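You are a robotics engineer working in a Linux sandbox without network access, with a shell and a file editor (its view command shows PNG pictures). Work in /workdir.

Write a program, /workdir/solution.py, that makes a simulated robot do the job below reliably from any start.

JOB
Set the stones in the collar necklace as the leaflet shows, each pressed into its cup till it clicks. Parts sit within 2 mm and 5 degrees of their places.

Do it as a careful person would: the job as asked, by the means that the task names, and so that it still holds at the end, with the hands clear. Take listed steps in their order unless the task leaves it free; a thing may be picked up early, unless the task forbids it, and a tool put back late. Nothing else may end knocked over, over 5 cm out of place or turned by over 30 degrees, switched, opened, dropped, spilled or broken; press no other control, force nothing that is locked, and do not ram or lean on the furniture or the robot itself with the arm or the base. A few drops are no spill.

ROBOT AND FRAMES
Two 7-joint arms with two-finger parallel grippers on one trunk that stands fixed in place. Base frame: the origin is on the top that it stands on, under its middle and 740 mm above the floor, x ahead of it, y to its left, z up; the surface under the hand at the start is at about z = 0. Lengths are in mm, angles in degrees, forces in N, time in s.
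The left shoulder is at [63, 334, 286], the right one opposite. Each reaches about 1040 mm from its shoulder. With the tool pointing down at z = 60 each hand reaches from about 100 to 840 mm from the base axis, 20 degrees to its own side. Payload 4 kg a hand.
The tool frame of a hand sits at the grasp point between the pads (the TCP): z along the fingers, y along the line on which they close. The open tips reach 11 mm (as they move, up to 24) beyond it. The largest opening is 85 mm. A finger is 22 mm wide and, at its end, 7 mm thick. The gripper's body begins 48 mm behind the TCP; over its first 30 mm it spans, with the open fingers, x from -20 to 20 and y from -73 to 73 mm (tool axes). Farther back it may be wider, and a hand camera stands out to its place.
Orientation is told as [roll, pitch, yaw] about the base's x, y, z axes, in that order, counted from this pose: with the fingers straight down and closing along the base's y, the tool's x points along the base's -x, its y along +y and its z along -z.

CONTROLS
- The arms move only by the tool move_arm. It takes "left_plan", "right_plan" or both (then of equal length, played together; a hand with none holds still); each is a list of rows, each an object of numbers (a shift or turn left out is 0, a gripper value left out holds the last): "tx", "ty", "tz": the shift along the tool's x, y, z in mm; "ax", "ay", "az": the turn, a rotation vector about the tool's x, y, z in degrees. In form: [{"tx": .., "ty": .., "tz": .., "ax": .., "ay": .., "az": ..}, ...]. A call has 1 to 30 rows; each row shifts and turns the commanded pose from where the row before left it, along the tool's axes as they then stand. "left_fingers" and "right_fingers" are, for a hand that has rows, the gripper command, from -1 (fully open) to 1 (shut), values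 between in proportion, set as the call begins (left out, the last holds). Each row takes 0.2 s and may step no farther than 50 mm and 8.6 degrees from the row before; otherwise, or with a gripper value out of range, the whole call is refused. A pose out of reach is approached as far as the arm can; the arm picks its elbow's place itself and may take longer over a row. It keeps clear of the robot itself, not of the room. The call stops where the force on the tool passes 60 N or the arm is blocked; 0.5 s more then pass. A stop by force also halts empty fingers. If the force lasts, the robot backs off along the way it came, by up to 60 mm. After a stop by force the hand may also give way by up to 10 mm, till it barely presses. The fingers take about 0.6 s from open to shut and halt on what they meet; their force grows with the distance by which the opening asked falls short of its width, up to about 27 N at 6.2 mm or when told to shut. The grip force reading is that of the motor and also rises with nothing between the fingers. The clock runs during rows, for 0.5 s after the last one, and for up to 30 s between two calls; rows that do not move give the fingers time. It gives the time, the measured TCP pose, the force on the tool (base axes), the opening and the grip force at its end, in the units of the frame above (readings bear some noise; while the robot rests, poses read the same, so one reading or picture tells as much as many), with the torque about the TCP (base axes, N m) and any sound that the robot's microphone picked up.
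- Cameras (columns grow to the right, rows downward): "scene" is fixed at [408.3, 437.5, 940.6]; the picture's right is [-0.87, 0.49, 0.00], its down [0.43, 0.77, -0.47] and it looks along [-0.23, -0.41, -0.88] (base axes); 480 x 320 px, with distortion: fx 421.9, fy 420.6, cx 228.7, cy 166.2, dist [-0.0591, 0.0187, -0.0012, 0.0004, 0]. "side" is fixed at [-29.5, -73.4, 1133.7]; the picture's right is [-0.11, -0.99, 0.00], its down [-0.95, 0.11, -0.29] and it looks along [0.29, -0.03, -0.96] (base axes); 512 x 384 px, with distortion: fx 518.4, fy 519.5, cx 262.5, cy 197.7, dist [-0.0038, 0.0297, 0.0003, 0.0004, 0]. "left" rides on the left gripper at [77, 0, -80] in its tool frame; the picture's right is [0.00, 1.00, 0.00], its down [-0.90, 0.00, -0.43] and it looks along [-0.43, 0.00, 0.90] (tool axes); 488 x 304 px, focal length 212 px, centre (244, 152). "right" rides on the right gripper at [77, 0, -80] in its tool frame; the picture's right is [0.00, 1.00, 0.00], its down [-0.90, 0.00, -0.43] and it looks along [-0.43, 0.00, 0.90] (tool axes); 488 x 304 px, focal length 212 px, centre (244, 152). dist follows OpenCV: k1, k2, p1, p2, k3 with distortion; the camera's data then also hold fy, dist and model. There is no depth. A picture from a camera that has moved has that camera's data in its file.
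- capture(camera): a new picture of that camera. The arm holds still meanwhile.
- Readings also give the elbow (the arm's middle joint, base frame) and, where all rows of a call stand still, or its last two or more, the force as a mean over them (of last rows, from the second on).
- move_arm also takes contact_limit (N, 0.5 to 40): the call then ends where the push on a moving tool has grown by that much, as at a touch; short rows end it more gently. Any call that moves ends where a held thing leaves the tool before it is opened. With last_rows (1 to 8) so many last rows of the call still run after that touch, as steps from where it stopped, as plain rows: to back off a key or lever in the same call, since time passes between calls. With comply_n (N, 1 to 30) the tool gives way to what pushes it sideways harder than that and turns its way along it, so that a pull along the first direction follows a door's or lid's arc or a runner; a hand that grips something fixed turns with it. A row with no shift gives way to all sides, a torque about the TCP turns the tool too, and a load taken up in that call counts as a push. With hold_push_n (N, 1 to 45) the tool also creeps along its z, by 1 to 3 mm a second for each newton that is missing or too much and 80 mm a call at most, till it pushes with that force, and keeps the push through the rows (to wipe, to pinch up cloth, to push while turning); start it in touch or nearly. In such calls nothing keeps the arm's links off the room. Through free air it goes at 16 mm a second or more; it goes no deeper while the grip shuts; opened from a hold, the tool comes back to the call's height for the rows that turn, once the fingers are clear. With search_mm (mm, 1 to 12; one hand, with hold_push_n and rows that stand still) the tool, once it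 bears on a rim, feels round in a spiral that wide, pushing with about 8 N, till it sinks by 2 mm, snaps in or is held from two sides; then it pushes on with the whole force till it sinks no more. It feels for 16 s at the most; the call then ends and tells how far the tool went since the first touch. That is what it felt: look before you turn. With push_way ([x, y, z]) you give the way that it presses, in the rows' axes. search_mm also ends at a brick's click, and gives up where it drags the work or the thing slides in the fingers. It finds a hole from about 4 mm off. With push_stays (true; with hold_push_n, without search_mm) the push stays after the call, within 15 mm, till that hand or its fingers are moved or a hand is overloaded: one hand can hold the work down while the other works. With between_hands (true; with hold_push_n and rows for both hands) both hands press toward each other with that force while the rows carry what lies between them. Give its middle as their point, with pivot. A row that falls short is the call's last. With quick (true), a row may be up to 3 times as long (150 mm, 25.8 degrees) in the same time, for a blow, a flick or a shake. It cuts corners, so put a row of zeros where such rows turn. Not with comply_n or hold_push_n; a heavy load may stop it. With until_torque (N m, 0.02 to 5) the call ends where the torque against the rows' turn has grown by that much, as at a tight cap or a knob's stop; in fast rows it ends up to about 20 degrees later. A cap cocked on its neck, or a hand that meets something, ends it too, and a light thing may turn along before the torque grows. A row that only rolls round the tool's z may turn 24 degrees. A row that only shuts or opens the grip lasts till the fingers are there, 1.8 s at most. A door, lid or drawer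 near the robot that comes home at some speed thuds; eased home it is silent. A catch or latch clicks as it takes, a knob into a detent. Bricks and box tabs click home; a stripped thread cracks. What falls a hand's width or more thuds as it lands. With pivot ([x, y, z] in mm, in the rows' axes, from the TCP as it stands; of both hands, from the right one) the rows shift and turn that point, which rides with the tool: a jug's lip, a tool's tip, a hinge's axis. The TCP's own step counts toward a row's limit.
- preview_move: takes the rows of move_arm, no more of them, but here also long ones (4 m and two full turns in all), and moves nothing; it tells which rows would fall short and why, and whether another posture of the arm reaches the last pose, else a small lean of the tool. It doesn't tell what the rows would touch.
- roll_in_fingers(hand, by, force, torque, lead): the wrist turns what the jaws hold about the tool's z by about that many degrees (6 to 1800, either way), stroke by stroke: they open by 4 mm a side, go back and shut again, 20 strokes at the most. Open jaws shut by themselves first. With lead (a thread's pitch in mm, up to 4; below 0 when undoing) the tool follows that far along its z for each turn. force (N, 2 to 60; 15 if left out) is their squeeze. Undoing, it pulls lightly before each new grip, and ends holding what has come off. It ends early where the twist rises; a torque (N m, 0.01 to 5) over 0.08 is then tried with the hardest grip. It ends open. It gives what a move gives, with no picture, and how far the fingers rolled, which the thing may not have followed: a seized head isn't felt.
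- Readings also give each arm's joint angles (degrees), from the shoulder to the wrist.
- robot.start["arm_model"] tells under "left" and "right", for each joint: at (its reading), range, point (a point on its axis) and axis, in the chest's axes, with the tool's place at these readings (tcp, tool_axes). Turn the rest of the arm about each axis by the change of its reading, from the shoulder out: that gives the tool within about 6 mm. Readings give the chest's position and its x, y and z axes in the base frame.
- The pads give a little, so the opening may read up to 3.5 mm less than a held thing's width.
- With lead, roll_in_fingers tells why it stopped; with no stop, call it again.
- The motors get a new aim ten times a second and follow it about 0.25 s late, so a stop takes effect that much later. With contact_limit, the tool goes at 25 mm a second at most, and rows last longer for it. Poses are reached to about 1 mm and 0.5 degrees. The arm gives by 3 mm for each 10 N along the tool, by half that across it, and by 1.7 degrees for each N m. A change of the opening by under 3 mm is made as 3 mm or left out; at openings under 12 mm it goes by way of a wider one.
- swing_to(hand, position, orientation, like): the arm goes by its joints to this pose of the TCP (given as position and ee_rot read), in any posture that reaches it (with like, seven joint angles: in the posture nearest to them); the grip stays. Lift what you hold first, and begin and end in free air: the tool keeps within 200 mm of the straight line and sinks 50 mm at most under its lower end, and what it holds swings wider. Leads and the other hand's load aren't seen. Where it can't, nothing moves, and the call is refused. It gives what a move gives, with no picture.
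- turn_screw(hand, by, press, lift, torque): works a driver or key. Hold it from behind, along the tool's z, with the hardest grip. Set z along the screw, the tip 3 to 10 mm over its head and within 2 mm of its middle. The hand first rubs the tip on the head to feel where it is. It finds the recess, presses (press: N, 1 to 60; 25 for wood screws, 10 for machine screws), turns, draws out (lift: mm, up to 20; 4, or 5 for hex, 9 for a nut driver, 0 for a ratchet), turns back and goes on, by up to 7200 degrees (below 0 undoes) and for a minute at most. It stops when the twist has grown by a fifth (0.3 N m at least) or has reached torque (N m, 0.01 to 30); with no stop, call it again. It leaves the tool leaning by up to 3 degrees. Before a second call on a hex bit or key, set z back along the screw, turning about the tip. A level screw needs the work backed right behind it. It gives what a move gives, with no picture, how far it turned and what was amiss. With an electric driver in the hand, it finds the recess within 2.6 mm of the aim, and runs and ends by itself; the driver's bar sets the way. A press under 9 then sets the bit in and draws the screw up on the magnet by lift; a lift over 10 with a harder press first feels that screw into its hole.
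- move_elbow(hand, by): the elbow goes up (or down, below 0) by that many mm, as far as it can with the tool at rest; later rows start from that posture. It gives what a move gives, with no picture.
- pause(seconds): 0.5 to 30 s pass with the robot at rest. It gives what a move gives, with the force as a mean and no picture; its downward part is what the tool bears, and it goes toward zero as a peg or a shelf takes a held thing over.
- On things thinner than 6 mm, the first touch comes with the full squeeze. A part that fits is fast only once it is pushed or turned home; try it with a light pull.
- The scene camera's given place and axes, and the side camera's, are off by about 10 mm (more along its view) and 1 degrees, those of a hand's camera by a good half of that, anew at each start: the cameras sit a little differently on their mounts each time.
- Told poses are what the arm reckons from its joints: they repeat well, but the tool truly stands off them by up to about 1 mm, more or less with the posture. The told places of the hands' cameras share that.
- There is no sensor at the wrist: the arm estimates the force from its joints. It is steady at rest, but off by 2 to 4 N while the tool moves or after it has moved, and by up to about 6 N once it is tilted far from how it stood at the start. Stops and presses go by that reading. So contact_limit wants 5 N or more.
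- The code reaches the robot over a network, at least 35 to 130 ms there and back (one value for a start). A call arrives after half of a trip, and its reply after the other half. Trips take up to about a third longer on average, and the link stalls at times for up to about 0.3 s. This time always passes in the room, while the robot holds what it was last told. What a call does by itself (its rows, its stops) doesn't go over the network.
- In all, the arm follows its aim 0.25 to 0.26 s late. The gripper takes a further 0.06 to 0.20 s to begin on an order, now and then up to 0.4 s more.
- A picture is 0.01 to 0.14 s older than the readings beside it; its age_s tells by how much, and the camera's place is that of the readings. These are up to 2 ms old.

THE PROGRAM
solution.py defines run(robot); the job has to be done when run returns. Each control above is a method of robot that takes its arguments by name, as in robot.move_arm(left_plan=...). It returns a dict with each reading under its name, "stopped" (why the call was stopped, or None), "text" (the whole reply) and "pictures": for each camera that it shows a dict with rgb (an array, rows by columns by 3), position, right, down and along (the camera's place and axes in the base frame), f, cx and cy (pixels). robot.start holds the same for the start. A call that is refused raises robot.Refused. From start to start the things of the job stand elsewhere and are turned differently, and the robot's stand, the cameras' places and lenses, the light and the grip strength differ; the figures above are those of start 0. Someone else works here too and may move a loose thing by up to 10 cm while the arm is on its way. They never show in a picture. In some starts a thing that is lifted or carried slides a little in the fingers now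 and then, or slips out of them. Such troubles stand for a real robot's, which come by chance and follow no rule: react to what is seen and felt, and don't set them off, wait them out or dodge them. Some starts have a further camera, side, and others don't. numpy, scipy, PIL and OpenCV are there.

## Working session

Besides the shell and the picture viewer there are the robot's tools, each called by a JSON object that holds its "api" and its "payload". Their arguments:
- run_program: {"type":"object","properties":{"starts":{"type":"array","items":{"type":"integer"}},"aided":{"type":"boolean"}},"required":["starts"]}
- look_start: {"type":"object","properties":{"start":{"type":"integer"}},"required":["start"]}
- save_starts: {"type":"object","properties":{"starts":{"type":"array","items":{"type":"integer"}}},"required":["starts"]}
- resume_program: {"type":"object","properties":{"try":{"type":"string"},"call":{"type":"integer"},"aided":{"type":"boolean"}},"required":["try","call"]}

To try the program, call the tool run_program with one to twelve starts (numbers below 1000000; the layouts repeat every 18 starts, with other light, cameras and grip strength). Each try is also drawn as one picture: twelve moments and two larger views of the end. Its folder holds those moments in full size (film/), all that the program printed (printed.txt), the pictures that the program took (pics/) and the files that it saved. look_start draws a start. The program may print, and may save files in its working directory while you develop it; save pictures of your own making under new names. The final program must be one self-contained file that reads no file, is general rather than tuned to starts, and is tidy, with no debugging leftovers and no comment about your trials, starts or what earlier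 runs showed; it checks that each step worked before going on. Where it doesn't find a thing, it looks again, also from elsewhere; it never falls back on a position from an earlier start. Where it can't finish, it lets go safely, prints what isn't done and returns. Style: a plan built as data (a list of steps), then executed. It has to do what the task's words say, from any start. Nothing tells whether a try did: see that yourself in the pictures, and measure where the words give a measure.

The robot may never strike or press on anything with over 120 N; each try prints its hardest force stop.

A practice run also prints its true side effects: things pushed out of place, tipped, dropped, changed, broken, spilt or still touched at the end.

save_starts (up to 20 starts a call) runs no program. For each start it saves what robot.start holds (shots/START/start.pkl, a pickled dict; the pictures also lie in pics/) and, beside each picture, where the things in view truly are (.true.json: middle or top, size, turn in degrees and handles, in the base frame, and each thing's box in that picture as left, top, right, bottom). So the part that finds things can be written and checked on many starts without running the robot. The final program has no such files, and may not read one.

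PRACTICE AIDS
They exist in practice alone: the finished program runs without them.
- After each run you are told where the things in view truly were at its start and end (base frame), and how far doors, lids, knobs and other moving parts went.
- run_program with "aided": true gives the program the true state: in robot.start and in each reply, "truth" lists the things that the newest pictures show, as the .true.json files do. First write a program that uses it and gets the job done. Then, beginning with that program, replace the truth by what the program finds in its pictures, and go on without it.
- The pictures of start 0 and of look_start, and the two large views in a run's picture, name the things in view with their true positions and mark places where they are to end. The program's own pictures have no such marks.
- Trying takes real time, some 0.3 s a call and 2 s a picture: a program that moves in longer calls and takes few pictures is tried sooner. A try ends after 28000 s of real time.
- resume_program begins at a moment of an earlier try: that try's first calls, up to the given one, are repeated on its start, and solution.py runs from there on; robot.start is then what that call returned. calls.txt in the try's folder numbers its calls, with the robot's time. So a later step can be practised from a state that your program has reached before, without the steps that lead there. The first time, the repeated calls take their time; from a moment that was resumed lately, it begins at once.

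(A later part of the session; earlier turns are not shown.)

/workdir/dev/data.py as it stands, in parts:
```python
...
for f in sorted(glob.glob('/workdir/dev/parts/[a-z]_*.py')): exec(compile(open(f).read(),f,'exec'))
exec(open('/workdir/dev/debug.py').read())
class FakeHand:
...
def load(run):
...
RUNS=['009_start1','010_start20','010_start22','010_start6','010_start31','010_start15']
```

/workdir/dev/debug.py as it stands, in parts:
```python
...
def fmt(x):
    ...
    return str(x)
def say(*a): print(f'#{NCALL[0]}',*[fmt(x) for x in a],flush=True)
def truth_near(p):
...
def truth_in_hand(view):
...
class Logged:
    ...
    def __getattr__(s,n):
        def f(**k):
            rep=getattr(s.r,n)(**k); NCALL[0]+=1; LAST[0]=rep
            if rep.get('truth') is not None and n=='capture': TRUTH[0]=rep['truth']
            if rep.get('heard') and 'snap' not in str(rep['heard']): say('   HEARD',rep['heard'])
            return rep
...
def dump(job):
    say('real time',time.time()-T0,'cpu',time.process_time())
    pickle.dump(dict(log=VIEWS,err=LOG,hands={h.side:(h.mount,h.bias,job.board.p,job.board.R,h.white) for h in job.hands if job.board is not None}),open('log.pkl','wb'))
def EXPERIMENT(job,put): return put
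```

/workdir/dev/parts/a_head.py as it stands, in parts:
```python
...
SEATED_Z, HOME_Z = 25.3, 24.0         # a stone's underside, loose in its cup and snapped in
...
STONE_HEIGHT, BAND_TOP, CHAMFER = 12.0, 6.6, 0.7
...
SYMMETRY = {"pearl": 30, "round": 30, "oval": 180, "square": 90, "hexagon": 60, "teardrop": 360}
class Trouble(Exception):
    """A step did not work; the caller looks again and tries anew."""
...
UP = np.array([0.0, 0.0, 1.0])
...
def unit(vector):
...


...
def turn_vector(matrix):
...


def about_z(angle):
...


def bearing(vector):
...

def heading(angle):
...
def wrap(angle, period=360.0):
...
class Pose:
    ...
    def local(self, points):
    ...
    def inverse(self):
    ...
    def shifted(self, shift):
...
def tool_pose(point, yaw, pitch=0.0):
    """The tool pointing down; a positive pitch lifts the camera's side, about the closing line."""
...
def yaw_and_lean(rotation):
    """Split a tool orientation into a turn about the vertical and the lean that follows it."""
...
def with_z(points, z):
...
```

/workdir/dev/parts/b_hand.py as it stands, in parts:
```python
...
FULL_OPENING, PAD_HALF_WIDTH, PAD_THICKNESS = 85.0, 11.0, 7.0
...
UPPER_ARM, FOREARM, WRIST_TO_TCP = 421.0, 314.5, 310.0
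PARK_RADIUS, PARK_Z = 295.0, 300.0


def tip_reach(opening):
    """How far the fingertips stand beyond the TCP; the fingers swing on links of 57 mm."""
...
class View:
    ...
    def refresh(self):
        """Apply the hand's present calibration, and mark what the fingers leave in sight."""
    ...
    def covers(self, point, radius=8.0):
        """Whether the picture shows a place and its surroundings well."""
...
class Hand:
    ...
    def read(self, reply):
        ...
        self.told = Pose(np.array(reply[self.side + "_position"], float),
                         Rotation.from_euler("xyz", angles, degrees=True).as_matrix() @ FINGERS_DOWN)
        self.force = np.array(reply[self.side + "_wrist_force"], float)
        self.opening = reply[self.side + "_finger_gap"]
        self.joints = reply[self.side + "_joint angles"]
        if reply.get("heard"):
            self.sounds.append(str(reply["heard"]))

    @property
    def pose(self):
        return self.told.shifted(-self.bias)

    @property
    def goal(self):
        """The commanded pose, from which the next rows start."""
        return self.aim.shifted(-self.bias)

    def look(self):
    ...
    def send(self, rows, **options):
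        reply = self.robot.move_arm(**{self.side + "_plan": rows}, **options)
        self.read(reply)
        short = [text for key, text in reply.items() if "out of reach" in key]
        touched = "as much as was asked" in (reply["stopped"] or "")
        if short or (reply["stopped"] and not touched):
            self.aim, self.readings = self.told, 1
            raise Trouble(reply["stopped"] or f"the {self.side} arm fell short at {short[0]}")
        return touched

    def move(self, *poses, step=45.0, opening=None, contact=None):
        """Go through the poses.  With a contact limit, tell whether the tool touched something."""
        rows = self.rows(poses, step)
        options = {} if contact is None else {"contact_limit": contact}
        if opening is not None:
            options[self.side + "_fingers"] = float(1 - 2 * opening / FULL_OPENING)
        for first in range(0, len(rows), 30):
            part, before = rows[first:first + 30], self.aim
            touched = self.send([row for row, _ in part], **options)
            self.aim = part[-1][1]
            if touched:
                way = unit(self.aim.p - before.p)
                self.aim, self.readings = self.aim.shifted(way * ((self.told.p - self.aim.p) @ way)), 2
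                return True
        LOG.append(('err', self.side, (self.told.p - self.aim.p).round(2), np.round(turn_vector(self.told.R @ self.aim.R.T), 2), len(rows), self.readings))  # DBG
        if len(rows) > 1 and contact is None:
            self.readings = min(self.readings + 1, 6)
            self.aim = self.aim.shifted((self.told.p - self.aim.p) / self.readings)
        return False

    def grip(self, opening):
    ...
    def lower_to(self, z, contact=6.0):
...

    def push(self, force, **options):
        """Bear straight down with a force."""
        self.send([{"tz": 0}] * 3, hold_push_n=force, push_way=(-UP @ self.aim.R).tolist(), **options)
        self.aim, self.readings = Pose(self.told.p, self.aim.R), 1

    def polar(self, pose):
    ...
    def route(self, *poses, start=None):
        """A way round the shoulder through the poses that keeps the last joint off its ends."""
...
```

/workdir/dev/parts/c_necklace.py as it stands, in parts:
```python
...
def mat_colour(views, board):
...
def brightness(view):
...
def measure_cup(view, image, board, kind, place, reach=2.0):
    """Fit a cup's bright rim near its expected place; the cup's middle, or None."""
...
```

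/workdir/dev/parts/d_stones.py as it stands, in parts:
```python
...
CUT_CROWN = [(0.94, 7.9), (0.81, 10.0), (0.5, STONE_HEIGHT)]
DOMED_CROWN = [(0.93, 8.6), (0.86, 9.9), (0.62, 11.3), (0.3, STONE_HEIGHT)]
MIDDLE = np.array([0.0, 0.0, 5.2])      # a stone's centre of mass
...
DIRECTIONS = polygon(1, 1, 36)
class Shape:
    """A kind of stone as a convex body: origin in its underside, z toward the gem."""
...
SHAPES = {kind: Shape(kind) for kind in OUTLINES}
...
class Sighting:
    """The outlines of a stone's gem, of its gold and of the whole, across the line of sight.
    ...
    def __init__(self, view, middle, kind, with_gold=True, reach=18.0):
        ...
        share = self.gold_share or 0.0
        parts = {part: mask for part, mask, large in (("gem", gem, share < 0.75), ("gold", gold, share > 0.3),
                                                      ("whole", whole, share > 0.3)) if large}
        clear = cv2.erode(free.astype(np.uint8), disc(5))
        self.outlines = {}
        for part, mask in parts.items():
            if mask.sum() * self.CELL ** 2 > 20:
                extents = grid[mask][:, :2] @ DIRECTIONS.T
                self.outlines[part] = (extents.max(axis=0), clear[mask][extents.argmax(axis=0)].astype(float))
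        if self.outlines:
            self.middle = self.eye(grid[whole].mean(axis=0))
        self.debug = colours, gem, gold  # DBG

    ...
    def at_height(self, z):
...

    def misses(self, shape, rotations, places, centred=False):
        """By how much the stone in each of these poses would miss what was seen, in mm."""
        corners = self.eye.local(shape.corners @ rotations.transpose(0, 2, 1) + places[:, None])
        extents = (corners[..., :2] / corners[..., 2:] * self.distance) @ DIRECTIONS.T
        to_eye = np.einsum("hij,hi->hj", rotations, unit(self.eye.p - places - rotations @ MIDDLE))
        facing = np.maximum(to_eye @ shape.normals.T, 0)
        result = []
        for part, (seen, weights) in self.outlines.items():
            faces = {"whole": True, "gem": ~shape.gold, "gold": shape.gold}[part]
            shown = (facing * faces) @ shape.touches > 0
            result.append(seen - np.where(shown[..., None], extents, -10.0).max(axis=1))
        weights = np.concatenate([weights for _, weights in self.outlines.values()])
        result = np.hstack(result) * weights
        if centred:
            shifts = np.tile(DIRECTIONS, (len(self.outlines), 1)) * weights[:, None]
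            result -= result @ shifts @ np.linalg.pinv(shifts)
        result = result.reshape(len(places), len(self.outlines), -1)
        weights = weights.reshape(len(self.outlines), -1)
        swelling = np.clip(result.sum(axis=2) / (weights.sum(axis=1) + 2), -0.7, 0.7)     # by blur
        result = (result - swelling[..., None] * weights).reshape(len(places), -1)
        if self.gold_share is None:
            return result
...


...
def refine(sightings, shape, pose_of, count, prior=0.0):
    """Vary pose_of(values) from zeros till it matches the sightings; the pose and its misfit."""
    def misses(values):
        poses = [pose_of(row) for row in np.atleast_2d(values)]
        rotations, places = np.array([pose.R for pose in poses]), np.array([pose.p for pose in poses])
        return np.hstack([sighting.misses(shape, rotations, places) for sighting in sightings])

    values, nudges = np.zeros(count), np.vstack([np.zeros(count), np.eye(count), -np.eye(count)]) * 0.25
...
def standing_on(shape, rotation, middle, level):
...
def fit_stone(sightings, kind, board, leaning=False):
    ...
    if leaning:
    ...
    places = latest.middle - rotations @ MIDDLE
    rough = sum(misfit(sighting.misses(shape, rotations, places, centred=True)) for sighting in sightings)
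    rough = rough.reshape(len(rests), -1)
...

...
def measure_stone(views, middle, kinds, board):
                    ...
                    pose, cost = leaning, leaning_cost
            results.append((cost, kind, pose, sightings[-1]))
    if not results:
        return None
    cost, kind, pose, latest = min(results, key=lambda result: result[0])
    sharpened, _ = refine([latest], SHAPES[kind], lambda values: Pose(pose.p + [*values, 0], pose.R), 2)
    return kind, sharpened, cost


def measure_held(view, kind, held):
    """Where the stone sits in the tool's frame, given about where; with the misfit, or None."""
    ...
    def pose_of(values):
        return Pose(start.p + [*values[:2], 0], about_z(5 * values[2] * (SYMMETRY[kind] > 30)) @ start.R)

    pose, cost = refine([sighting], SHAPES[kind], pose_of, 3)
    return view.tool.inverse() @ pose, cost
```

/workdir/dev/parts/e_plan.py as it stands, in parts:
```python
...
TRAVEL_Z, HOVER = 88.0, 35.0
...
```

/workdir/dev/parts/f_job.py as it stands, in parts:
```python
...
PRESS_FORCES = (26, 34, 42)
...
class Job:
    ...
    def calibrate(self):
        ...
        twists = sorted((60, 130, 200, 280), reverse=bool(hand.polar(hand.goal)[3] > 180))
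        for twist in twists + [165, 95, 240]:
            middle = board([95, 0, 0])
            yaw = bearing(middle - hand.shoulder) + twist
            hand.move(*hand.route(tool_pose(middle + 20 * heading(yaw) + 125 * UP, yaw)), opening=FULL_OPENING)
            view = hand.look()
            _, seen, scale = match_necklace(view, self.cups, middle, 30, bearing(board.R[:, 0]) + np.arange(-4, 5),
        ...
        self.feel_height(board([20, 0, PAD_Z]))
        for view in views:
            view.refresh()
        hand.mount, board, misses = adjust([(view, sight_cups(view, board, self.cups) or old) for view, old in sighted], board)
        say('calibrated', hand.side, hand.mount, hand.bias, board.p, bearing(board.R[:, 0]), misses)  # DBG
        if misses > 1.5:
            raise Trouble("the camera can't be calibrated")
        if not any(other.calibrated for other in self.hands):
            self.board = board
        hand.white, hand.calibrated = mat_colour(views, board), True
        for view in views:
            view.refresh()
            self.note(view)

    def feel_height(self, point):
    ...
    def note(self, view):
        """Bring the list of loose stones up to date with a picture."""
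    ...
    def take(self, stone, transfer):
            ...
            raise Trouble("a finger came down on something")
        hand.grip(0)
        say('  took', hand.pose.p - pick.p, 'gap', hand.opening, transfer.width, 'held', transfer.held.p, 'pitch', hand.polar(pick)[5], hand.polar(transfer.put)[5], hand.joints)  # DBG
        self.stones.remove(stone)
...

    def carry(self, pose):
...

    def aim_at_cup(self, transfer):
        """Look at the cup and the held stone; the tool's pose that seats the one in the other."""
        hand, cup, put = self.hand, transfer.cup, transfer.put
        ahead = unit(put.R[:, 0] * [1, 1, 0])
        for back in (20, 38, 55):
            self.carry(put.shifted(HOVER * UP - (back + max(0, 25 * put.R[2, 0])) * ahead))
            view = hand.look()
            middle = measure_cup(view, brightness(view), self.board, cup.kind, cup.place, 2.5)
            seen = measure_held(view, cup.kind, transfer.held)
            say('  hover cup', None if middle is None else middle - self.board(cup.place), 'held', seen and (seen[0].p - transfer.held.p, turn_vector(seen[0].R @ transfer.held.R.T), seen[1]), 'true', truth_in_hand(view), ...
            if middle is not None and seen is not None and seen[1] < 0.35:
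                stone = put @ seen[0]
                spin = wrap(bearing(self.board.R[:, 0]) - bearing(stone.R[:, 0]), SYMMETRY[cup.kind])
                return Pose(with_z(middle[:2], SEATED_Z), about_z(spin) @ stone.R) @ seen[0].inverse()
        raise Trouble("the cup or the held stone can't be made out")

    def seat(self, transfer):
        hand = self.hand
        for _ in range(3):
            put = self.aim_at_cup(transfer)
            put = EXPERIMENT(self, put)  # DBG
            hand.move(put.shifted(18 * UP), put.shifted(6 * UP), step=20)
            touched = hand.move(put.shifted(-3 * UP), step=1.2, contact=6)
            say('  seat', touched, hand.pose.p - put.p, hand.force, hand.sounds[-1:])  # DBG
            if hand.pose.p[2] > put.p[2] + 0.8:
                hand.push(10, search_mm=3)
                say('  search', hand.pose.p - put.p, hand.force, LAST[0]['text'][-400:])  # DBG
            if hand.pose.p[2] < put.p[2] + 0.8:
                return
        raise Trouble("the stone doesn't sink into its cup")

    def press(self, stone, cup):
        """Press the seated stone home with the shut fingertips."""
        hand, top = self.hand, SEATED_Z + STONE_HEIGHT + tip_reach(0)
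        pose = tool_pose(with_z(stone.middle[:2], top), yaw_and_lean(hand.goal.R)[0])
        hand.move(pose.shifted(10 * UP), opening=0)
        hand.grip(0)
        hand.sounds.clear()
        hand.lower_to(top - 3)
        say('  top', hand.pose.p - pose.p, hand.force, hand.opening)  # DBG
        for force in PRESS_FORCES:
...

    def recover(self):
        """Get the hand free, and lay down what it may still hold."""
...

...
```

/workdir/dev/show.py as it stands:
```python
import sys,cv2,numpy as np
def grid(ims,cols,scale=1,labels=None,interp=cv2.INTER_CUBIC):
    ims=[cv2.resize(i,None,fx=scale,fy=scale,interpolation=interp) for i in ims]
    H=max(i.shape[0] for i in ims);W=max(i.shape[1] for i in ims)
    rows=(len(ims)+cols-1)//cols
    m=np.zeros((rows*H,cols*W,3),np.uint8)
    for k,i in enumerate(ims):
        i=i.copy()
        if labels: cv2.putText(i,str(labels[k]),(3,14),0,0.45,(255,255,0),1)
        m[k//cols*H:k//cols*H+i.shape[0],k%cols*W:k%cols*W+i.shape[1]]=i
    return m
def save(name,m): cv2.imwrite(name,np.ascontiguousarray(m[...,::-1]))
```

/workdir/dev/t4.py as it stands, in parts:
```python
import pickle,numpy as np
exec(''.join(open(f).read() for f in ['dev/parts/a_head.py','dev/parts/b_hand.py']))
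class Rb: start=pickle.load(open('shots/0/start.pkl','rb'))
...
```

View /workdir/dev/a.png

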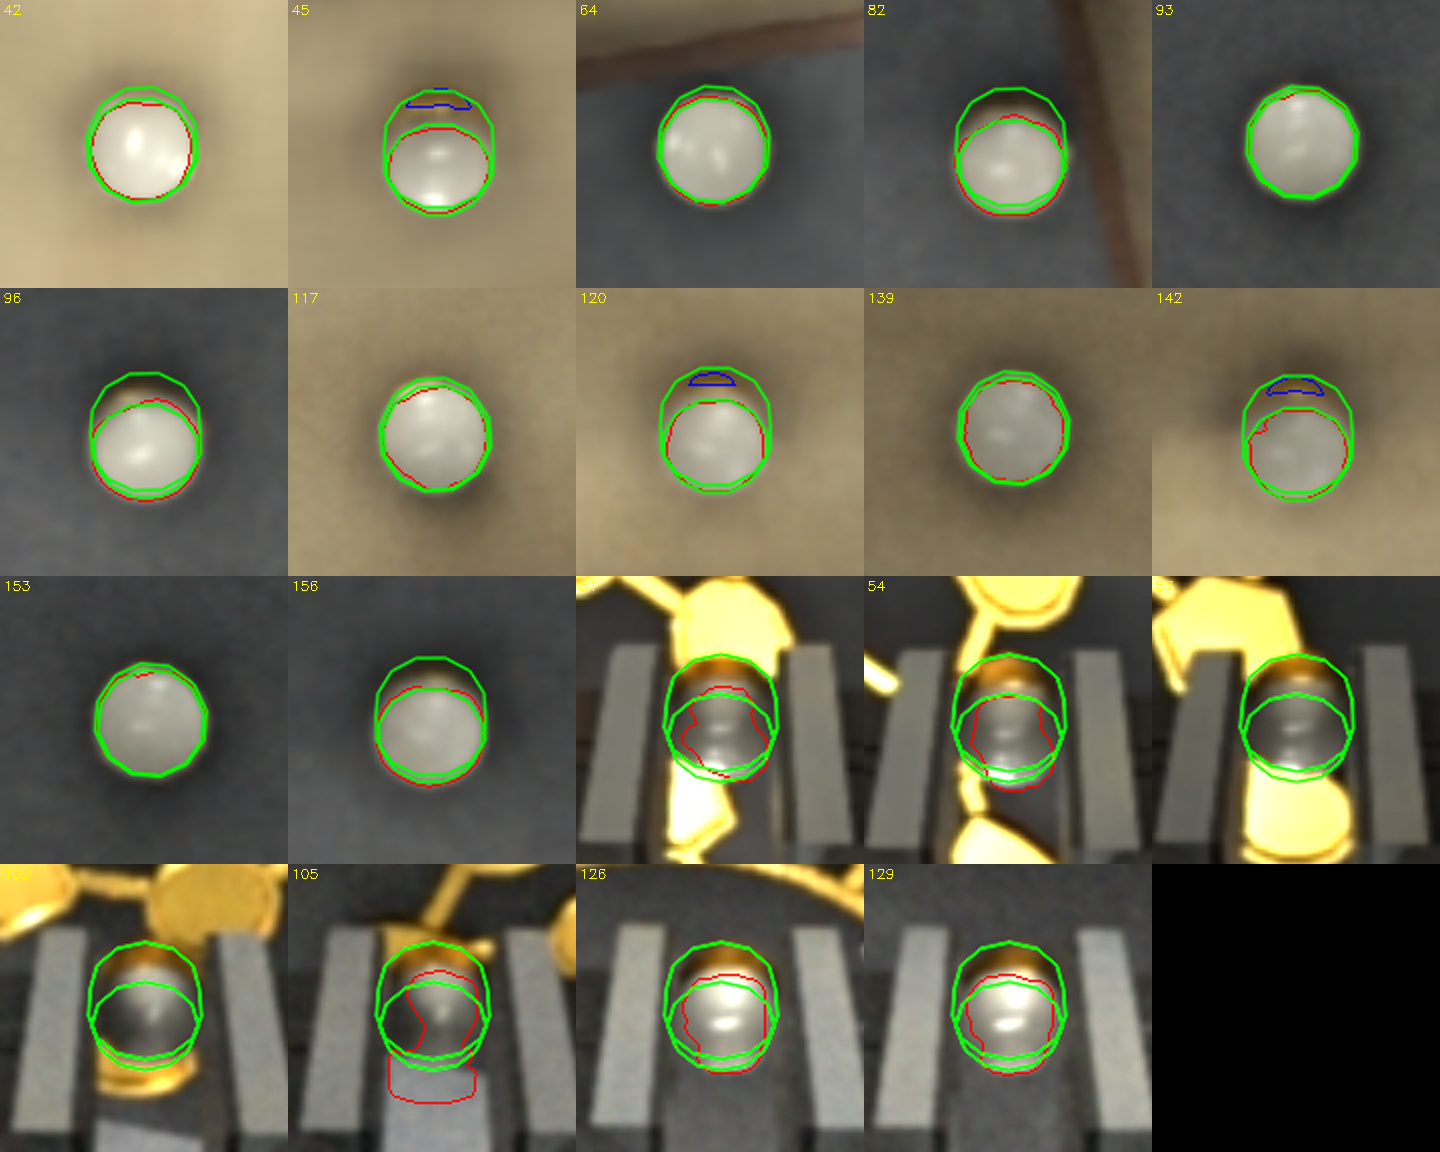

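```bash
cd /workdir/dev; python - <<'E'
import pickle,numpy as np
d=pickle.load(open('../runs/012_start3/log.pkl','rb'))
E=d['err']
for e in E[40:85]: print(e[1:])
A=np.array([e[2] for e in E]); print(A.std(axis=0),abs(A).max(axis=0))
E
sed -n 118,136p ../runs/012_start3/calls.txt; cat probe1.py | head -40
```

```text
('right', array([-0.02,  0.04, -0.59]), array([-0.22, -0.  , -0.27]), 1, 4)
('right', array([0.08, 0.46, 0.13]), array([ 0.02, -0.16, -0.01]), 7, 4)
('right', array([ 0.07,  0.32, -0.  ]), array([ 0.02, -0.16, -0.01]), 1, 2)
('right', array([0.17, 0.62, 0.3 ]), array([ 0.11, -0.21, -0.02]), 3, 2)
('right', array([ 0.74, -0.13, -0.53]), array([-0.  , -0.  ,  0.11]), 4, 3)
('right', array([-0.28,  0.08,  0.45]), array([ 0.05,  0.09, -0.08]), 4, 4)
('right', array([-0.36, -0.39, -0.15]), array([0.05, 0.09, 0.2 ]), 2, 5)
('right', array([-0.46,  0.11,  0.15]), array([0.05, 0.09, 0.2 ]), 6, 6)
('right', array([-0.56,  0.21,  0.05]), array([0.1 , 0.17, 0.2 ]), 1, 6)
('right', array([-0.94, -0.48, -0.25]), array([ 0.03, -0.1 , -0.09]), 13, 6)
('right', array([-0.14,  0.24, -0.35]), array([ 0.03, -0.1 , -0.09]), 1, 6)
('right', array([-0.79, -0.16,  0.2 ]), array([ 0.03, -0.1 ,  0.01]), 3, 6)
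('right', array([0.35, 0.05, 0.2 ]), array([ 0.03, -0.1 ,  0.01]), 1, 2)
('right', array([ 0.25, -0.05, -0.1 ]), array([ 0.03, -0.1 ,  0.01]), 3, 2)
('right', array([ 0.  , -0.15,  0.3 ]), array([ 0.03, -0.1 ,  0.01]), 1, 3)
('right', array([ 0.  , -0.15,  0.2 ]), array([ 0.03, -0.1 ,  0.01]), 1, 3)
('right', array([ 0.  , -0.5 , -8.77]), array([ 0.08, -0.29,  0.01]), 1, 1)
('right', array([-0.01, -0.56, -9.1 ]), array([-0.17,  0.1 ,  0.02]), 12, 1)
('right', array([ 0.26, -0.04, -4.65]), array([0.1 , 0.01, 0.03]), 7, 2)
('right', array([ 0.5 , -0.81, -3.15]), array([0.07, 0.12, 0.18]), 2, 3)
('right', array([-0.2 , -0.31, -2.05]), array([-0.03,  0.1 ,  0.08]), 6, 4)
('right', array([-0.2 , -0.31, -2.05]), array([-0.03,  0.1 ,  0.08]), 1, 4)
('right', array([-0.08, -0.62, -2.15]), array([-0.17,  0.15,  0.11]), 13, 4)
('right', array([-0.13, -0.1 , -1.95]), array([-0.15,  0.24,  0.11]), 1, 5)
('right', array([-0.74, -0.59, -2.3 ]), array([-0.17,  0.15,  0.21]), 4, 5)
('right', array([-0.7, -0.8,  0.2]), array([0.02, 0.1 , 0.  ]), 1, 2)
('right', array([-0.6,  0.4,  0.3]), array([0., 0., 0.]), 4, 2)
('right', array([ 0.1 , -0.63, -0.17]), array([0., 0., 0.]), 1, 3)
('right', array([-1.27, -0.08, -0.1 ]), array([-0.12,  0.39, -0.16]), 12, 3)
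('right', array([-0.67, -0.69, -0.05]), array([-0.  , -0.1 ,  0.03]), 4, 4)
('right', array([ 0.14, -0.53, -0.15]), array([ 0.  ,  0.  , -0.02]), 2, 5)
('right', array([ 0.14, -0.43, -0.45]), array([ 0.  ,  0.  , -0.02]), 6, 6)
('right', array([ 0.14, -0.43, -0.35]), array([ 0.  ,  0.  , -0.02]), 1, 6)
('right', array([ 0.05, -0.35, -0.65]), array([-0.1,  0.3,  0.1]), 8, 6)
('right', array([-0.06, -0.04, -0.1 ]), array([-0.1,  0.3,  0.1]), 1, 2)
('right', array([-0.66, -0.04,  0.3 ]), array([-0.1,  0.3,  0.1]), 3, 2)
('right', array([-0.41, -0.38, -1.3 ]), array([-0.16,  0.32, -0.12]), 4, 3)
('right', array([ 0.03,  0.19, -0.15]), array([-0.09,  0.2 ,  0.12]), 4, 4)
('right', array([-0.28,  0.17, -0.05]), array([-0.09,  0.2 , -0.22]), 2, 5)
('right', array([ 0.72, -0.23, -0.25]), array([-0.09,  0.2 , -0.22]), 6, 6)
('right', array([ 0.52, -0.23, -0.25]), array([-0.09,  0.2 ,  0.08]), 1, 6)
('right', array([ 0.05, -0.05,  0.15]), array([-0.1,  0.2,  0. ]), 1, 6)
('right', array([0.35, 0.25, 2.05]), array([-0.1,  0.2, -0.1]), 7, 6)
('right', array([0.55, 0.35, 1.35]), array([ 0. ,  0.1, -0.1]), 1, 6)
('right', array([0.15, 0.45, 0.35]), array([ 0. ,  0.2, -0.1]), 3, 6)
[0.37948531 0.35086645 1.20200265] [1.27 0.92 9.1 ]
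118 165.0 s preview_move
119 167.0 s move_arm
120 167.1 s capture
121 168.3 s move_arm
122 170.1 s move_arm
123 171.3 s move_arm
124 171.3 s preview_move
125 174.5 s move_arm
126 174.6 s capture
127 174.7 s preview_move
128 175.4 s move_arm
129 175.5 s capture
130 176.9 s move_arm
131 178.7 s move_arm
132 187.1 s move_arm
133 188.2 s move_arm
134 189.2 s move_arm
135 190.6 s move_arm
136 191.3 s move_arm

import pickle, time, re
def run(robot):
    hands={s:Hand(robot,s) for s in ('left','right')}
    L,R=hands['left'],hands['right']
    R.park(); print(R.joints)
    res=[]
    def probe(h,centre,az,pose_of,tag):
        d=heading(az); rs=np.arange(230,50,-12.)
        poses=[pose_of(with_z((centre+d*r)[:2],30)) for r in rs]
        way=h.route(poses[0].at_height(150),poses[0])
        keep=np.unique(np.linspace(0,len(way)-1,12).round().astype(int))
        way=[way[i] for i in keep]
        rows=h.rows(way+poses[1:],step=1000,angle=180)
        rep=robot.preview_move(left_plan=[r for r,_ in rows])
        why=[t for k,t in rep.items() if 'fall short' in k]
        if not why: return (50,'ok')
        m=re.search(r'\(row (\d+): (.*?); short by ([\d.]+) mm and ([\d.]+)',why[0])
        n=int(m.group(1))-len(way)
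        return (int(rs[n]) if n>=0 else 999, m.group(2)[-10:], float(m.group(3)),float(m.group(4)))
    L.move(*L.route(tool_pose([300,-200,150],110)),opening=30)
    t=time.time()
    base=np.array([60,-330,0.])
    for az in (0,40,80,115):
        for lean in (0,15,30):
            out=[]
            for rel in (0,90,180,270):   # camera toward base: yaw=az ; away: az+180
                yaw=az+rel
                def pose_of(p): return Pose(p,turn(heading(az+90)*lean)@tool_pose(p,yaw).R)
                tw=(yaw-bearing(base+heading(az)*150-L.shoulder))%360
                out.append((int(tw),probe(L,base,az,pose_of,0)))
            print(az,lean,out)
    print(time.time()-t)
    for az in (-60,-30,0,20):
        out=[]
        for rel in (0,90,180,270):
            out.append(probe(L,np.zeros(3),az,lambda p:tool_pose(p,az+rel),0))
        print('pole',az,out)
```

```bash
cd /workdir/dev; python - <<'E'
import re
def sub(f,a,b,n=1):
    s=open(f).read(); assert s.count(a)>=1,(f,a); open(f,'w').write(s.replace(a,b) if n==0 else s.replace(a,b,n))
f='parts/b_hand.py'
sub(f,'''        touched = "as much as was asked" in (reply["stopped"] or "")
        if short or (reply["stopped"] and not touched):''','''        touched = "as much as was asked" in (reply["stopped"] or "")
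        if short or (reply["stopped"] and not touched and "search_mm" not in options):''')
sub(f,'''        if len(rows) > 1 and contact is None:''','''        if contact is None and (len(rows) > 1 or self.readings == 0):''')
sub(f,'''    def push(self, force, **options):
        """Bear straight down with a force."""
        self.send([{"tz": 0}] * 3, hold_push_n=force, push_way=(-UP @ self.aim.R).tolist(), **options)
        self.aim, self.readings = Pose(self.told.p, self.aim.R), 1
''','''    def bear_down(self, force, **options):
        self.send([{"tz": 0}] * 3, hold_push_n=force, push_way=(-UP @ self.aim.R).tolist(), **options)

    def press(self, force):
        """Push straight down with a force, and lift the tool clear again."""
        self.bear_down(force)
        depth = self.pose.p[2]
        self.aim, self.readings = Pose(self.told.p - GIVE * force * UP, self.aim.R), 0
        self.move(self.goal.at_height(depth + 8), step=12)
        return depth

    def feel_in(self, reach):
        """Feel round for a hollow under what the fingers hold, and sink into it."""
        self.bear_down(9, search_mm=reach)
        self.aim, self.readings = self.told, 1
''')
sub(f,'PARK_RADIUS, PARK_Z = 295.0, 300.0','PARK_RADIUS, PARK_Z = 295.0, 300.0\nGIVE = 0.3      # how far the arm yields to a push along the tool, in mm per N')

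f='parts/d_stones.py'
sub(f,'DOMED_CROWN = [(0.93, 8.6), (0.86, 9.9), (0.62, 11.3), (0.3, STONE_HEIGHT)]','DOMED_CROWN = [(0.94, 7.4), (0.92, 8.8), (0.8, 10.3), (0.58, 11.5), (0.3, STONE_HEIGHT)]')
sub(f,'''                self.outlines[part] = (extents.max(axis=0), clear[mask][extents.argmax(axis=0)].astype(float))
''','''                weights = clear[mask][extents.argmax(axis=0)].astype(float)
                if kind == "pearl" and part == "gem":     # its lower side mirrors the floor's colour
                    weights *= np.where(DIRECTIONS @ (UP @ self.eye.R)[:2] < -0.22, 0.2, 1.0)
                self.outlines[part] = (extents.max(axis=0), weights)
''')
sub(f,'''    def misses(self, shape, rotations, places, centred=False):
        """By how much the stone in each of these poses would miss what was seen, in mm."""''','''    def misses(self, shape, rotations, places, slack=0.0):
        """By how much the stone in each of these poses misses what was seen, a slack shift apart."""''')
sub(f,'''        if centred:
            shifts = np.tile(DIRECTIONS, (len(self.outlines), 1)) * weights[:, None]
            result -= result @ shifts @ np.linalg.pinv(shifts)
''','''        if slack:
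            shifts = np.tile(DIRECTIONS, (len(self.outlines), 1)) * weights[:, None]
            result -= np.clip(0.9 * result @ np.linalg.pinv(shifts).T, -slack, slack) @ shifts.T
''')
sub(f,'''        return np.hstack([sighting.misses(shape, rotations, places) for sighting in sightings])
''','''        return np.hstack([sighting.misses(shape, rotations, places, slack=1.5 * (sighting is not sightings[-1]))
                          for sighting in sightings])
''')
sub(f,'''sighting.misses(shape, rotations, places, centred=True))''','''sighting.misses(shape, rotations, places, slack=np.inf))''')
sub(f,'''result -= np.clip(0.9 * result @ np.linalg.pinv(shifts).T, -slack, slack) @ shifts.T''','''result -= np.clip(result @ np.linalg.pinv(shifts).T, -slack, slack) @ shifts.T''')
sub(f,'''    cost, kind, pose, latest = min(results, key=lambda result: result[0])
    sharpened, _ = refine([latest], SHAPES[kind], lambda values: Pose(pose.p + [*values, 0], pose.R), 2)
    return kind, sharpened, cost
''','''    return min(results, key=lambda result: result[2])
''')
sub(f,'''            results.append((cost, kind, pose, sightings[-1]))
    if not results:
        return None
    return min(results, key=lambda result: result[2])
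''','''            results.append((kind, pose, cost))
    return min(results, key=lambda result: result[2], default=None)
''')

f='debug.py'
sub(f,"def say(*a): print(f'#{NCALL[0]}',*[fmt(x) for x in a],flush=True)","""DBGF=[None]; TIMES={}
def say(*a):
    if DBGF[0] is None: DBGF[0]=open('dbg.txt','w') if 'data' not in __import__('sys').modules else __import__('sys').stdout
    _print(f'#{NCALL[0]}',*[fmt(x) for x in a],flush=True,file=DBGF[0])
import builtins; _print=builtins.print
if 'data' not in __import__('sys').modules:
    def print(*a):
        say('PRINT',*a)
        if 'trying again' not in a[0]: _print(*a)""")
sub(f,"rep=getattr(s.r,n)(**k); NCALL[0]+=1; LAST[0]=rep","t=time.time(); rep=getattr(s.r,n)(**k); NCALL[0]+=1; LAST[0]=rep; TIMES.setdefault(n+'_search'*('search_mm' in k),[]).append(time.time()-t)")
sub(f,"say('real time',time.time()-T0,'cpu',time.process_time())","say('real time',time.time()-T0,'cpu',time.process_time(),[(k,len(v),round(sum(v))) for k,v in TIMES.items()])")
E
python w2.py; cat v7.py; cat v9.py
```

```text
42 left [-0.70 0.76 -0.80] [-0.86 0.57 0.80] 0.04885980385579615 ['gem'] 0.0
45 left [-2.80 0.31 -0.80] [-2.76 0.54 0.82] 0.026226907899162002 ['gem'] 0.12455696202531645
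64 left [-1.93 -0.09 -0.80] [-0.38 -1.90 0.80] 0.022384638419897202 ['gem'] 0.0
82 right [1.46 -0.13 -0.80] [-1.45 0.23 0.80] 0.024733900566139083 ['gem'] 0.0
93 right [0.65 0.71 -0.80] [-0.25 0.92 0.80] 0.045057129443587 ['gem'] 0.0
96 right [1.46 -0.46 -0.80] [-1.49 0.36 0.80] 0.012782017623794667 ['gem'] 0.0
117 right [0.94 1.07 -0.80] [-0.24 1.41 0.80] 0.06496557139042979 ['gem'] 0.0
120 right [0.95 0.31 -0.80] [-0.96 0.26 0.80] 0.031549478559807366 ['gem'] 0.06441717791411043
139 right [0.45 1.54 -0.80] [-0.54 1.51 0.79] 0.05541319814213898 ['gem'] 0.0
142 right [2.40 1.07 -0.80] [-2.39 1.09 0.80] 0.026725812381517562 ['gem'] 0.09687339825730394
153 right [0.76 0.72 -0.80] [-0.66 0.82 0.79] 0.05561606861041052 ['gem'] 0.0
156 right [1.24 -0.33 -0.80] [-1.26 -0.28 0.80] 0.014135945307618625 ['gem'] 0.0
from vis import *
import time
ims=[];lab=[];rows=[];t0=time.time()
for r in RUNS:
    prev=None
    for v in load(r):
        if v.tag[0]!='close': continue
        c=np.array(v.tag[2],float); t=min(v.truth,key=lambda t:np.linalg.norm(t['centre']-c))
        if np.linalg.norm(t['centre']-c)>2: continue
        k=t['name'].split()[0]
        sg=Sighting(v,c+np.random.uniform(-2,2,3),k)
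        if not sg.outlines: print('none',r,k); continue
        pose,cost=fit_stone([sg],k,v.board)
        e=pose([0,0,6])-c; ey=wrap(bearing(pose.R[:,0])-t['yaw']+90,SYMMETRY[k])
        d=pose([0,0,6])-prev[1]([0,0,6]) if prev and prev[0]==v.tag else np.full(3,np.nan)
        rows.append((k,t['tilt'],pose.tilt,cost,*e,ey,*d)); prev=(v.tag,pose)
        ims.append(overlay(sg,k,pose)); lab.append(f"{pose.tilt:.0f} c{cost:.2f} y{ey:.0f} {np.linalg.norm(e):.1f}")
print(time.time()-t0,len(rows))
for k in SHAPES:
    a=np.array([r[1:] for r in rows if r[0]==k and r[1]==0])
    print(k,len(a),'wrong state',(a[:,1]>1).sum(),'cost',np.percentile(a[:,2],[50,90,100]).round(2),'err',np.percentile(np.hypot(a[:,3],a[:,4]),[50,90,100]).round(2),'yaw',np.percentile(abs(a[:,6]),[50,90,100]).round(1),'pair',np.nanpercentile(np.hypot(a[:,7],a[:,8]),[50,90,100]).round(2))
for r in rows:
    if r[1]>0: print(r[0],np.round(r[1:],2))
save('a.png',grid(ims[:80],10,1,lab)); save('b.png',grid(ims[80:],10,1,lab[80:]))
from vis import *
import time
np.set_printoptions(suppress=True,linewidth=200)
ims=[];lab=[]
for r in RUNS:
    G={}
    for v in load(r):
        if v.tag[0]!='close': continue
        c=np.array(v.tag[2],float); t=min(v.truth,key=lambda t:np.linalg.norm(t['centre']-c))
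        if np.linalg.norm(t['centre']-c)>2 or not t['tilt']: continue
        G.setdefault(v.tag,[t]).append(v)
    for tag,(t,*vs) in G.items():
        c=np.array(tag[2],float); k0=t['name'].split()[0]; t0=time.time()
        for use in ([vs[0]],vs[:2]):
            res=[]
            for k in SHAPES:
                sgs=[Sighting(v,c,k) for v in use]
                if not all(s.outlines for s in sgs): continue
                pose,cost=fit_stone(sgs,k,vs[0].board); res.append((round(cost,2),k,round(pose.tilt)))
            print(r,k0,t['tilt'],len(use),sorted(res)[:3],round(time.time()-t0,1))
        sgs=[Sighting(v,c,k0) for v in vs]
        pose,cost=fit_stone(sgs[:2],k0,vs[0].board); p2,c2=fit_stone(sgs[:2],k0,vs[0].board,True)
        print('    rest',round(pose.tilt),round(cost,2),(pose([0,0,6])-c).round(1),'lean',round(p2.tilt),round(c2,2),(p2([0,0,6])-c).round(1),[round(s.gold_share,2) for s in sgs])
        if c2<cost: pose=p2
        for sg in sgs: ims.append(overlay(sg,k0,pose)); lab.append(f"{pose.tilt:.0f}")
save('a.png',grid(ims,6,1.6,lab))
```

```bash
cd /workdir/dev; cat > w3.py <<'E'
from vis import *
rows=[]
for r in RUNS:
    for v in load(r):
        if v.tag[0]!='close': continue
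        for t in v.truth:
            if 'stone' not in t['name'] or t['tilt']: continue
            c=np.array(t['centre'],float)
            if np.linalg.norm(v.camera.p-c)>190 or not v.covers(c,14): continue
            k=t['name'].split()[0]
            sg=Sighting(v,c,k)
            if not sg.outlines: continue
            rest=standing_on(SHAPES[k],about_z(t['yaw']-90),c,c[2]-6); rest=Pose(with_z(c[:2],c[2]-6),rest.R)
            pose,cost=refine([sg],SHAPES[k],lambda x:Pose(rest.p+[*x[:2],0],about_z(5*x[2])@rest.R),3)
            e=pose([0,0,6])-c; s=c-v.camera.p; tan=s[:2]/-s[2]
            rows.append((r+v.side,k,c[2],e[:2],tan,cost,v.tool.R[:2,0],v.tool.R[:2,1]))
pickle.dump(rows,open('w3.pkl','wb'))
runs=sorted({r[0] for r in rows}); kinds=list(SHAPES)
A=[];b=[]
for r,k,z,e,tan,cost,tx,ty in rows:
    if cost>0.25: continue
    for i in (0,1):
        a=np.zeros(4*len(runs)+2*len(kinds)); j=runs.index(r); a[4*j+i]=1; a[4*j+2]=tx[i]; a[4*j+3]=ty[i]; a[4*len(runs)+2*kinds.index(k)+int(z>10)]=tan[i]; A.append(a); b.append(e[i])
A=np.array(A);b=np.array(b); x=np.linalg.lstsq(A,b,rcond=None)[0]
print(len(rows),np.std(b-A@x)); print(runs); print(x[:4*len(runs)].reshape(-1,4).round(2)); print(dict(zip(kinds,x[4*len(runs):].reshape(-1,2).round(2).tolist())))
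print({k:np.percentile([r[5] for r in rows if r[1]==k],[50,90,100]).round(2).tolist() for k in kinds})
E
python w3.py
```

```text
398 0.40093889263951404
['009_start1left', '009_start1right', '010_start15left', '010_start15right', '010_start20left', '010_start20right', '010_start22left', '010_start22right', '010_start31left', '010_start31right', '010_start6left', '010_start6right']
[[ 0.1   0.33  0.06  0.17]
 [-0.53 -0.57 -0.28  0.05]
 [ 0.21  0.16  0.01 -0.01]
 [-1.05 -1.03 -0.01  0.07]
 [ 0.41 -0.11 -0.15  0.2 ]
 [-1.18 -0.08 -0.1   0.06]
 [ 0.81  0.83  0.1   0.2 ]
 [ 0.52 -0.96 -0.12  0.12]
 [ 0.41  0.39  0.02  0.05]
 [ 0.26 -1.32  0.03 -0.1 ]
 [-0.23 -0.53 -0.09  0.02]
 [-1.08  0.87 -0.08 -0.19]]
{'pearl': [1.16, 0.61], 'round': [-0.05, 0.25], 'oval': [-0.37, 0.38], 'square': [-0.44, -0.16], 'hexagon': [0.16, -0.05], 'teardrop': [0.0, 0.71]}
{'pearl': [0.04, 0.06, 0.6], 'round': [0.04, 0.07, 0.15], 'oval': [0.06, 0.12, 1.45], 'square': [0.06, 0.1, 0.17], 'hexagon': [0.08, 0.17, 0.22], 'teardrop': [0.06, 0.12, 0.14]}
```

```bash
cd /workdir/dev; cat > w4.py <<'E'
from vis import *
import data
S=[]
for r in RUNS+['012_start3']:
    for v in load(r):
        if r in RUNS and v.tag[0]!='close' or v.opening<30: continue
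        for t in v.truth:
            if 'pearl' not in t['name'] or t['tilt']: continue
            c=np.array(t['centre'],float)
            if np.linalg.norm(v.camera.p-c)>190 or not v.covers(c,14) or c[2]>20: continue
            sg=Sighting(v,c,'pearl')
            if sg.outlines: S.append((r+v.side,c,t,sg,v))
runs=sorted({s[0] for s in S})
for crown in ([(0.94, 7.4), (0.92, 8.8), (0.8, 10.3), (0.58, 11.5), (0.3, 12)],[(0.93, 8.6), (0.86, 9.9), (0.62, 11.3), (0.3, 12)],[(0.94, 8.0), (0.93, 9.6), (0.82, 11.0), (0.58, 11.8), (0.3, 12)],[(0.94, 8.2), (0.92, 9.6), (0.8, 11.1), (0.58, 12.2), (0.3, 12.7)],[(0.94, 8.4), (0.92, 10), (0.8, 11.3), (0.5, 12)]):
    data.DOMED_CROWN[:]=crown; sh=Shape('pearl'); A=[];b=[];C=[]
    for r,c,t,sg,v in S:
        rest=Pose(with_z(c[:2],c[2]-6),about_z(t['yaw']-90))
        pose,cost=refine([sg],sh,lambda x:Pose(rest.p+[*x[:2],0],rest.R),2)
        e=pose([0,0,6])-c; s=c-v.camera.p; tan=s[:2]/-s[2]; C.append(cost)
        if cost<0.25:
          for i in (0,1):
            a=np.zeros(2*len(runs)+2); a[2*runs.index(r)+i]=1; a[-2+int(c[2]>10)]=tan[i]; A.append(a); b.append(e[i])
    A=np.array(A);b=np.array(b); x=np.linalg.lstsq(A,b,rcond=None)[0]; print(len(S),np.std(b-A@x).round(3),x[-2:].round(2),np.percentile(C,[50,90]).round(3))
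E
python w4.py
```

```text
168 0.431 [1.27 0.75] [0.038 0.068]
168 0.429 [0.8  0.31] [0.032 0.065]
168 0.428 [ 0.39 -0.08] [0.04 0.07]
168 0.428 [ 0.45 -0.07] [0.039 0.068]
168 0.427 [ 0.17 -0.3 ] [0.038 0.071]
```

```bash
cd /workdir/dev; python - <<'E'
def sub(f,a,b,n=1):
    s=open(f).read(); assert s.count(a)>=1,(f,a); open(f,'w').write(s.replace(a,b) if n==0 else s.replace(a,b,n))
f='parts/d_stones.py'
sub(f,'[(0.94, 7.4), (0.92, 8.8), (0.8, 10.3), (0.58, 11.5), (0.3, STONE_HEIGHT)]','[(0.94, 8.0), (0.93, 9.6), (0.82, 11.0), (0.58, 11.8), (0.3, STONE_HEIGHT)]')
sub(f,'''        return Pose(start.p + [*values[:2], 0], about_z(5 * values[2] * (SYMMETRY[kind] > 30)) @ start.R)

    pose, cost = refine([sighting], SHAPES[kind], pose_of, 3)
''','''        shift = values[0] * unit(view.tool.R[:, 0] * [1, 1, 0])
        return Pose(start.p + shift, about_z(5 * values[1] * (SYMMETRY[kind] > 30)) @ start.R)

    pose, cost = refine([sighting], SHAPES[kind], pose_of, 2)
''')
f='parts/f_job.py'
sub(f,'''        for twist in twists + [165, 95, 240]:
            middle = board([95, 0, 0])
            yaw = bearing(middle - hand.shoulder) + twist
            hand.move(*hand.route(tool_pose(middle + 20 * heading(yaw) + 125 * UP, yaw)), opening=FULL_OPENING)
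''','''        for twist, aside in zip(twists + [165, 95, 240], itertools.cycle((55, -55))):
            middle = board([95, 0, 0])
            yaw = bearing(middle - hand.shoulder) + twist
            point = middle + about_z(yaw) @ [20, aside, 125]
            hand.move(*hand.route(tool_pose(point, yaw)), opening=FULL_OPENING)
''')
sub(f,'''        if not any(other.calibrated for other in self.hands):
            self.board = board
''','''        if not any(other.calibrated for other in self.hands):
            self.board = board
        hand.bias += board([95, 0, 0]) - self.board([95, 0, 0])
''')
sub(f,'''        hand.white, hand.calibrated = mat_colour(views, board), True
        for view in views:
            view.refresh()
            self.note(view)
''','''        for view in views:
            view.refresh()
        hand.white, hand.calibrated = mat_colour(views, self.board), True
        for view in views:
            self.note(view)
''')
s=open(f).read()
a=s.index('    def aim_at_cup'); b=s.index('    def recover')
s=s[:a]+'''    def aim_at_cup(self, transfer):
        """Look at the cup and the held stone; the tool's pose that seats the one in the other."""
        hand, cup, put = self.hand, transfer.cup, transfer.put
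        ahead = unit(put.R[:, 0] * [1, 1, 0])
        for back in (20, 38, 55):
            self.carry(put.shifted(HOVER * UP - (back + max(0, 25 * put.R[2, 0])) * ahead))
            view = hand.look()
            middle = measure_cup(view, brightness(view), self.board, cup.kind, cup.place, 2.5)
            seen = measure_held(view, cup.kind, transfer.held)
            say('  hover cup', None if middle is None else (middle - self.board(cup.place)) @ put.R, 'held', seen and (seen[0].p - transfer.held.p, turn_vector(seen[0].R @ transfer.held.R.T)[2], seen[1]), 'true', truth_in_hand(view), transfer.held([0, 0, 6]))  # DBG
            VIEWS[-1].update(held=(transfer.held.p, transfer.held.R), kind=cup.kind)  # DBG
            if middle is not None:
                held = seen[0] if seen and seen[1] < 0.25 and cup.kind != "pearl" else transfer.held
                stone = put @ held
                spin = wrap(bearing(self.board.R[:, 0]) - bearing(stone.R[:, 0]), SYMMETRY[cup.kind])
                return Pose(with_z(middle[:2], SEATED_Z), about_z(spin) @ stone.R) @ held.inverse()
        raise Trouble("the cup can't be made out")

    def seat(self, transfer):
        hand = self.hand
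        for _ in range(3):
            put = self.aim_at_cup(transfer)
            put = EXPERIMENT(self, put)  # DBG
            hand.move(put.shifted(18 * UP), put.shifted(6 * UP), step=20)
            touched = hand.move(put.shifted(-3 * UP), step=1.2, contact=6)
            say('  seat', touched, put.local(hand.pose.p), hand.force, hand.sounds[-1:])  # DBG
            if hand.pose.p[2] > put.p[2] + 0.6:
                hand.feel_in(3)
                say('  search', put.local(hand.pose.p), hand.force, LAST[0]['stopped'])  # DBG
            if hand.pose.p[2] < put.p[2] + 0.6:
                return
        raise Trouble("the stone doesn't sink into its cup")

    def press(self, stone, cup):
        """Press the seated stone home with the shut fingertips."""
        hand, top = self.hand, SEATED_Z + STONE_HEIGHT + tip_reach(0)
        pose = tool_pose(with_z(stone.middle[:2], top), yaw_and_lean(hand.goal.R)[0])
        hand.move(pose.shifted(10 * UP), opening=0)
        for force in PRESS_FORCES:
            if hand.has_heard("snap"):
                break
            hand.lower_to(top - 5)
            say('  top', pose.local(hand.pose.p), hand.force, hand.opening)  # DBG
            if abs(hand.pose.p[2] - top) > 3:
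                raise Trouble("the stone doesn't sit in its cup")
            depth = hand.press(force)
            say('  press', depth - top, hand.sounds)  # DBG
        if not hand.has_heard("snap"):
            raise Trouble("the stone didn't snap in")
        cup.filled = True
        self.stones.remove(stone)

'''+s[b:]
s=s.replace('''        hand.grip(0)
        say('  took\'''','''        hand.grip(0)
        hand.sounds.clear()
        say('  took\'''')
open(f,'w').write(s)
f='parts/b_hand.py'
sub(f,'''    @property
    def pose(self):''','''    def has_heard(self, word):
        return any(word in sound for sound in self.sounds)

    @property
    def pose(self):''')
E
python v9.py | cut -c1-200
```

```text
009_start1 oval 180 1 [(0.06, 'oval', 180), (0.44, 'round', 90), (0.48, 'hexagon', 90)] 0.1
009_start1 oval 180 2 [(0.06, 'oval', 180), (0.57, 'square', 90), (0.59, 'hexagon', 90)] 0.4
    rest 180 0.06 [-0.9 -0.8  0. ] lean 145 0.12 [-0.9 -2.   1.4] [np.float64(1.0), np.float64(1.0), np.float64(1.0)]
010_start20 square 180 1 [(0.09, 'square', 180), (0.32, 'round', 180), (0.43, 'oval', 90)] 0.1
010_start20 square 180 2 [(0.09, 'square', 180), (0.32, 'round', 180), (0.62, 'hexagon', 119)] 0.4
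    rest 180 0.09 [-0.9 -0.3  0. ] lean 158 0.12 [ 0.1 -0.5  1. ] [np.float64(1.0), np.float64(1.0), np.float64(1.0)]
010_start22 pearl 90 1 [(0.19, 'pearl', 90), (1.22, 'oval', 90), (1.91, 'round', 90)] 0.2
010_start22 pearl 90 2 [(0.18, 'pearl', 90), (1.41, 'oval', 90), (1.67, 'square', 90)] 0.6
    rest 90 0.18 [ 0.5 -0.6 -0.2] lean 81 0.24 [ 0.4 -0.6  0.6] [np.float64(0.59), np.float64(0.56), np.float64(0.54)]
010_start6 hexagon 50 1 [(0.68, 'hexagon', 90), (0.96, 'square', 115), (np.float64(1.03), 'round', 118)] 0.2
010_start6 hexagon 50 2 [(0.83, 'hexagon', 90), (np.float64(1.17), 'round', 90), (np.float64(1.18), 'square', 90)] 0.6
    rest 90 0.83 [-0.   0.5 -1.9] lean 49 0.35 [-0.7  0.6  0. ] [np.float64(0.48), np.float64(0.3), np.float64(0.0)]
010_start31 round 180 1 [(0.09, 'round', 180), (0.31, 'square', 145), (0.69, 'hexagon', 119)] 0.1
010_start31 round 180 1 [(0.09, 'round', 180), (0.31, 'square', 145), (0.69, 'hexagon', 119)] 0.3
    rest 180 0.09 [1.2 1.1 0. ] lean 161 0.12 [2.2 0.9 1.1] [np.float64(1.0)]
010_start15 pearl 180 1 [(0.08, 'pearl', 180), (0.4, 'oval', 90), (0.62, 'square', 90)] 0.1
010_start15 pearl 180 2 [(0.06, 'pearl', 180), (0.72, 'oval', 90), (0.83, 'square', 90)] 0.4
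    rest 180 0.06 [-0.8 -1.3  0. ] lean 170 0.11 [-1.4 -1.4  0.4] [np.float64(1.0), np.float64(1.0), np.float64(1.0)]
010_start15 pearl 90 1 [(0.18, 'pearl', 90), (1.13, 'oval', 90), (1.74, 'square', 90)] 0.1
010_start15 pearl 90 2 [(0.17, 'pearl', 90), (1.18, 'oval', 90), (1.49, 'square', 90)] 0.4
    rest 90 0.17 [-0.9 -1.3 -0.2] lean 90 0.17 [-1.  -1.2 -0. ] [np.float64(0.61), np.float64(0.63)]
```

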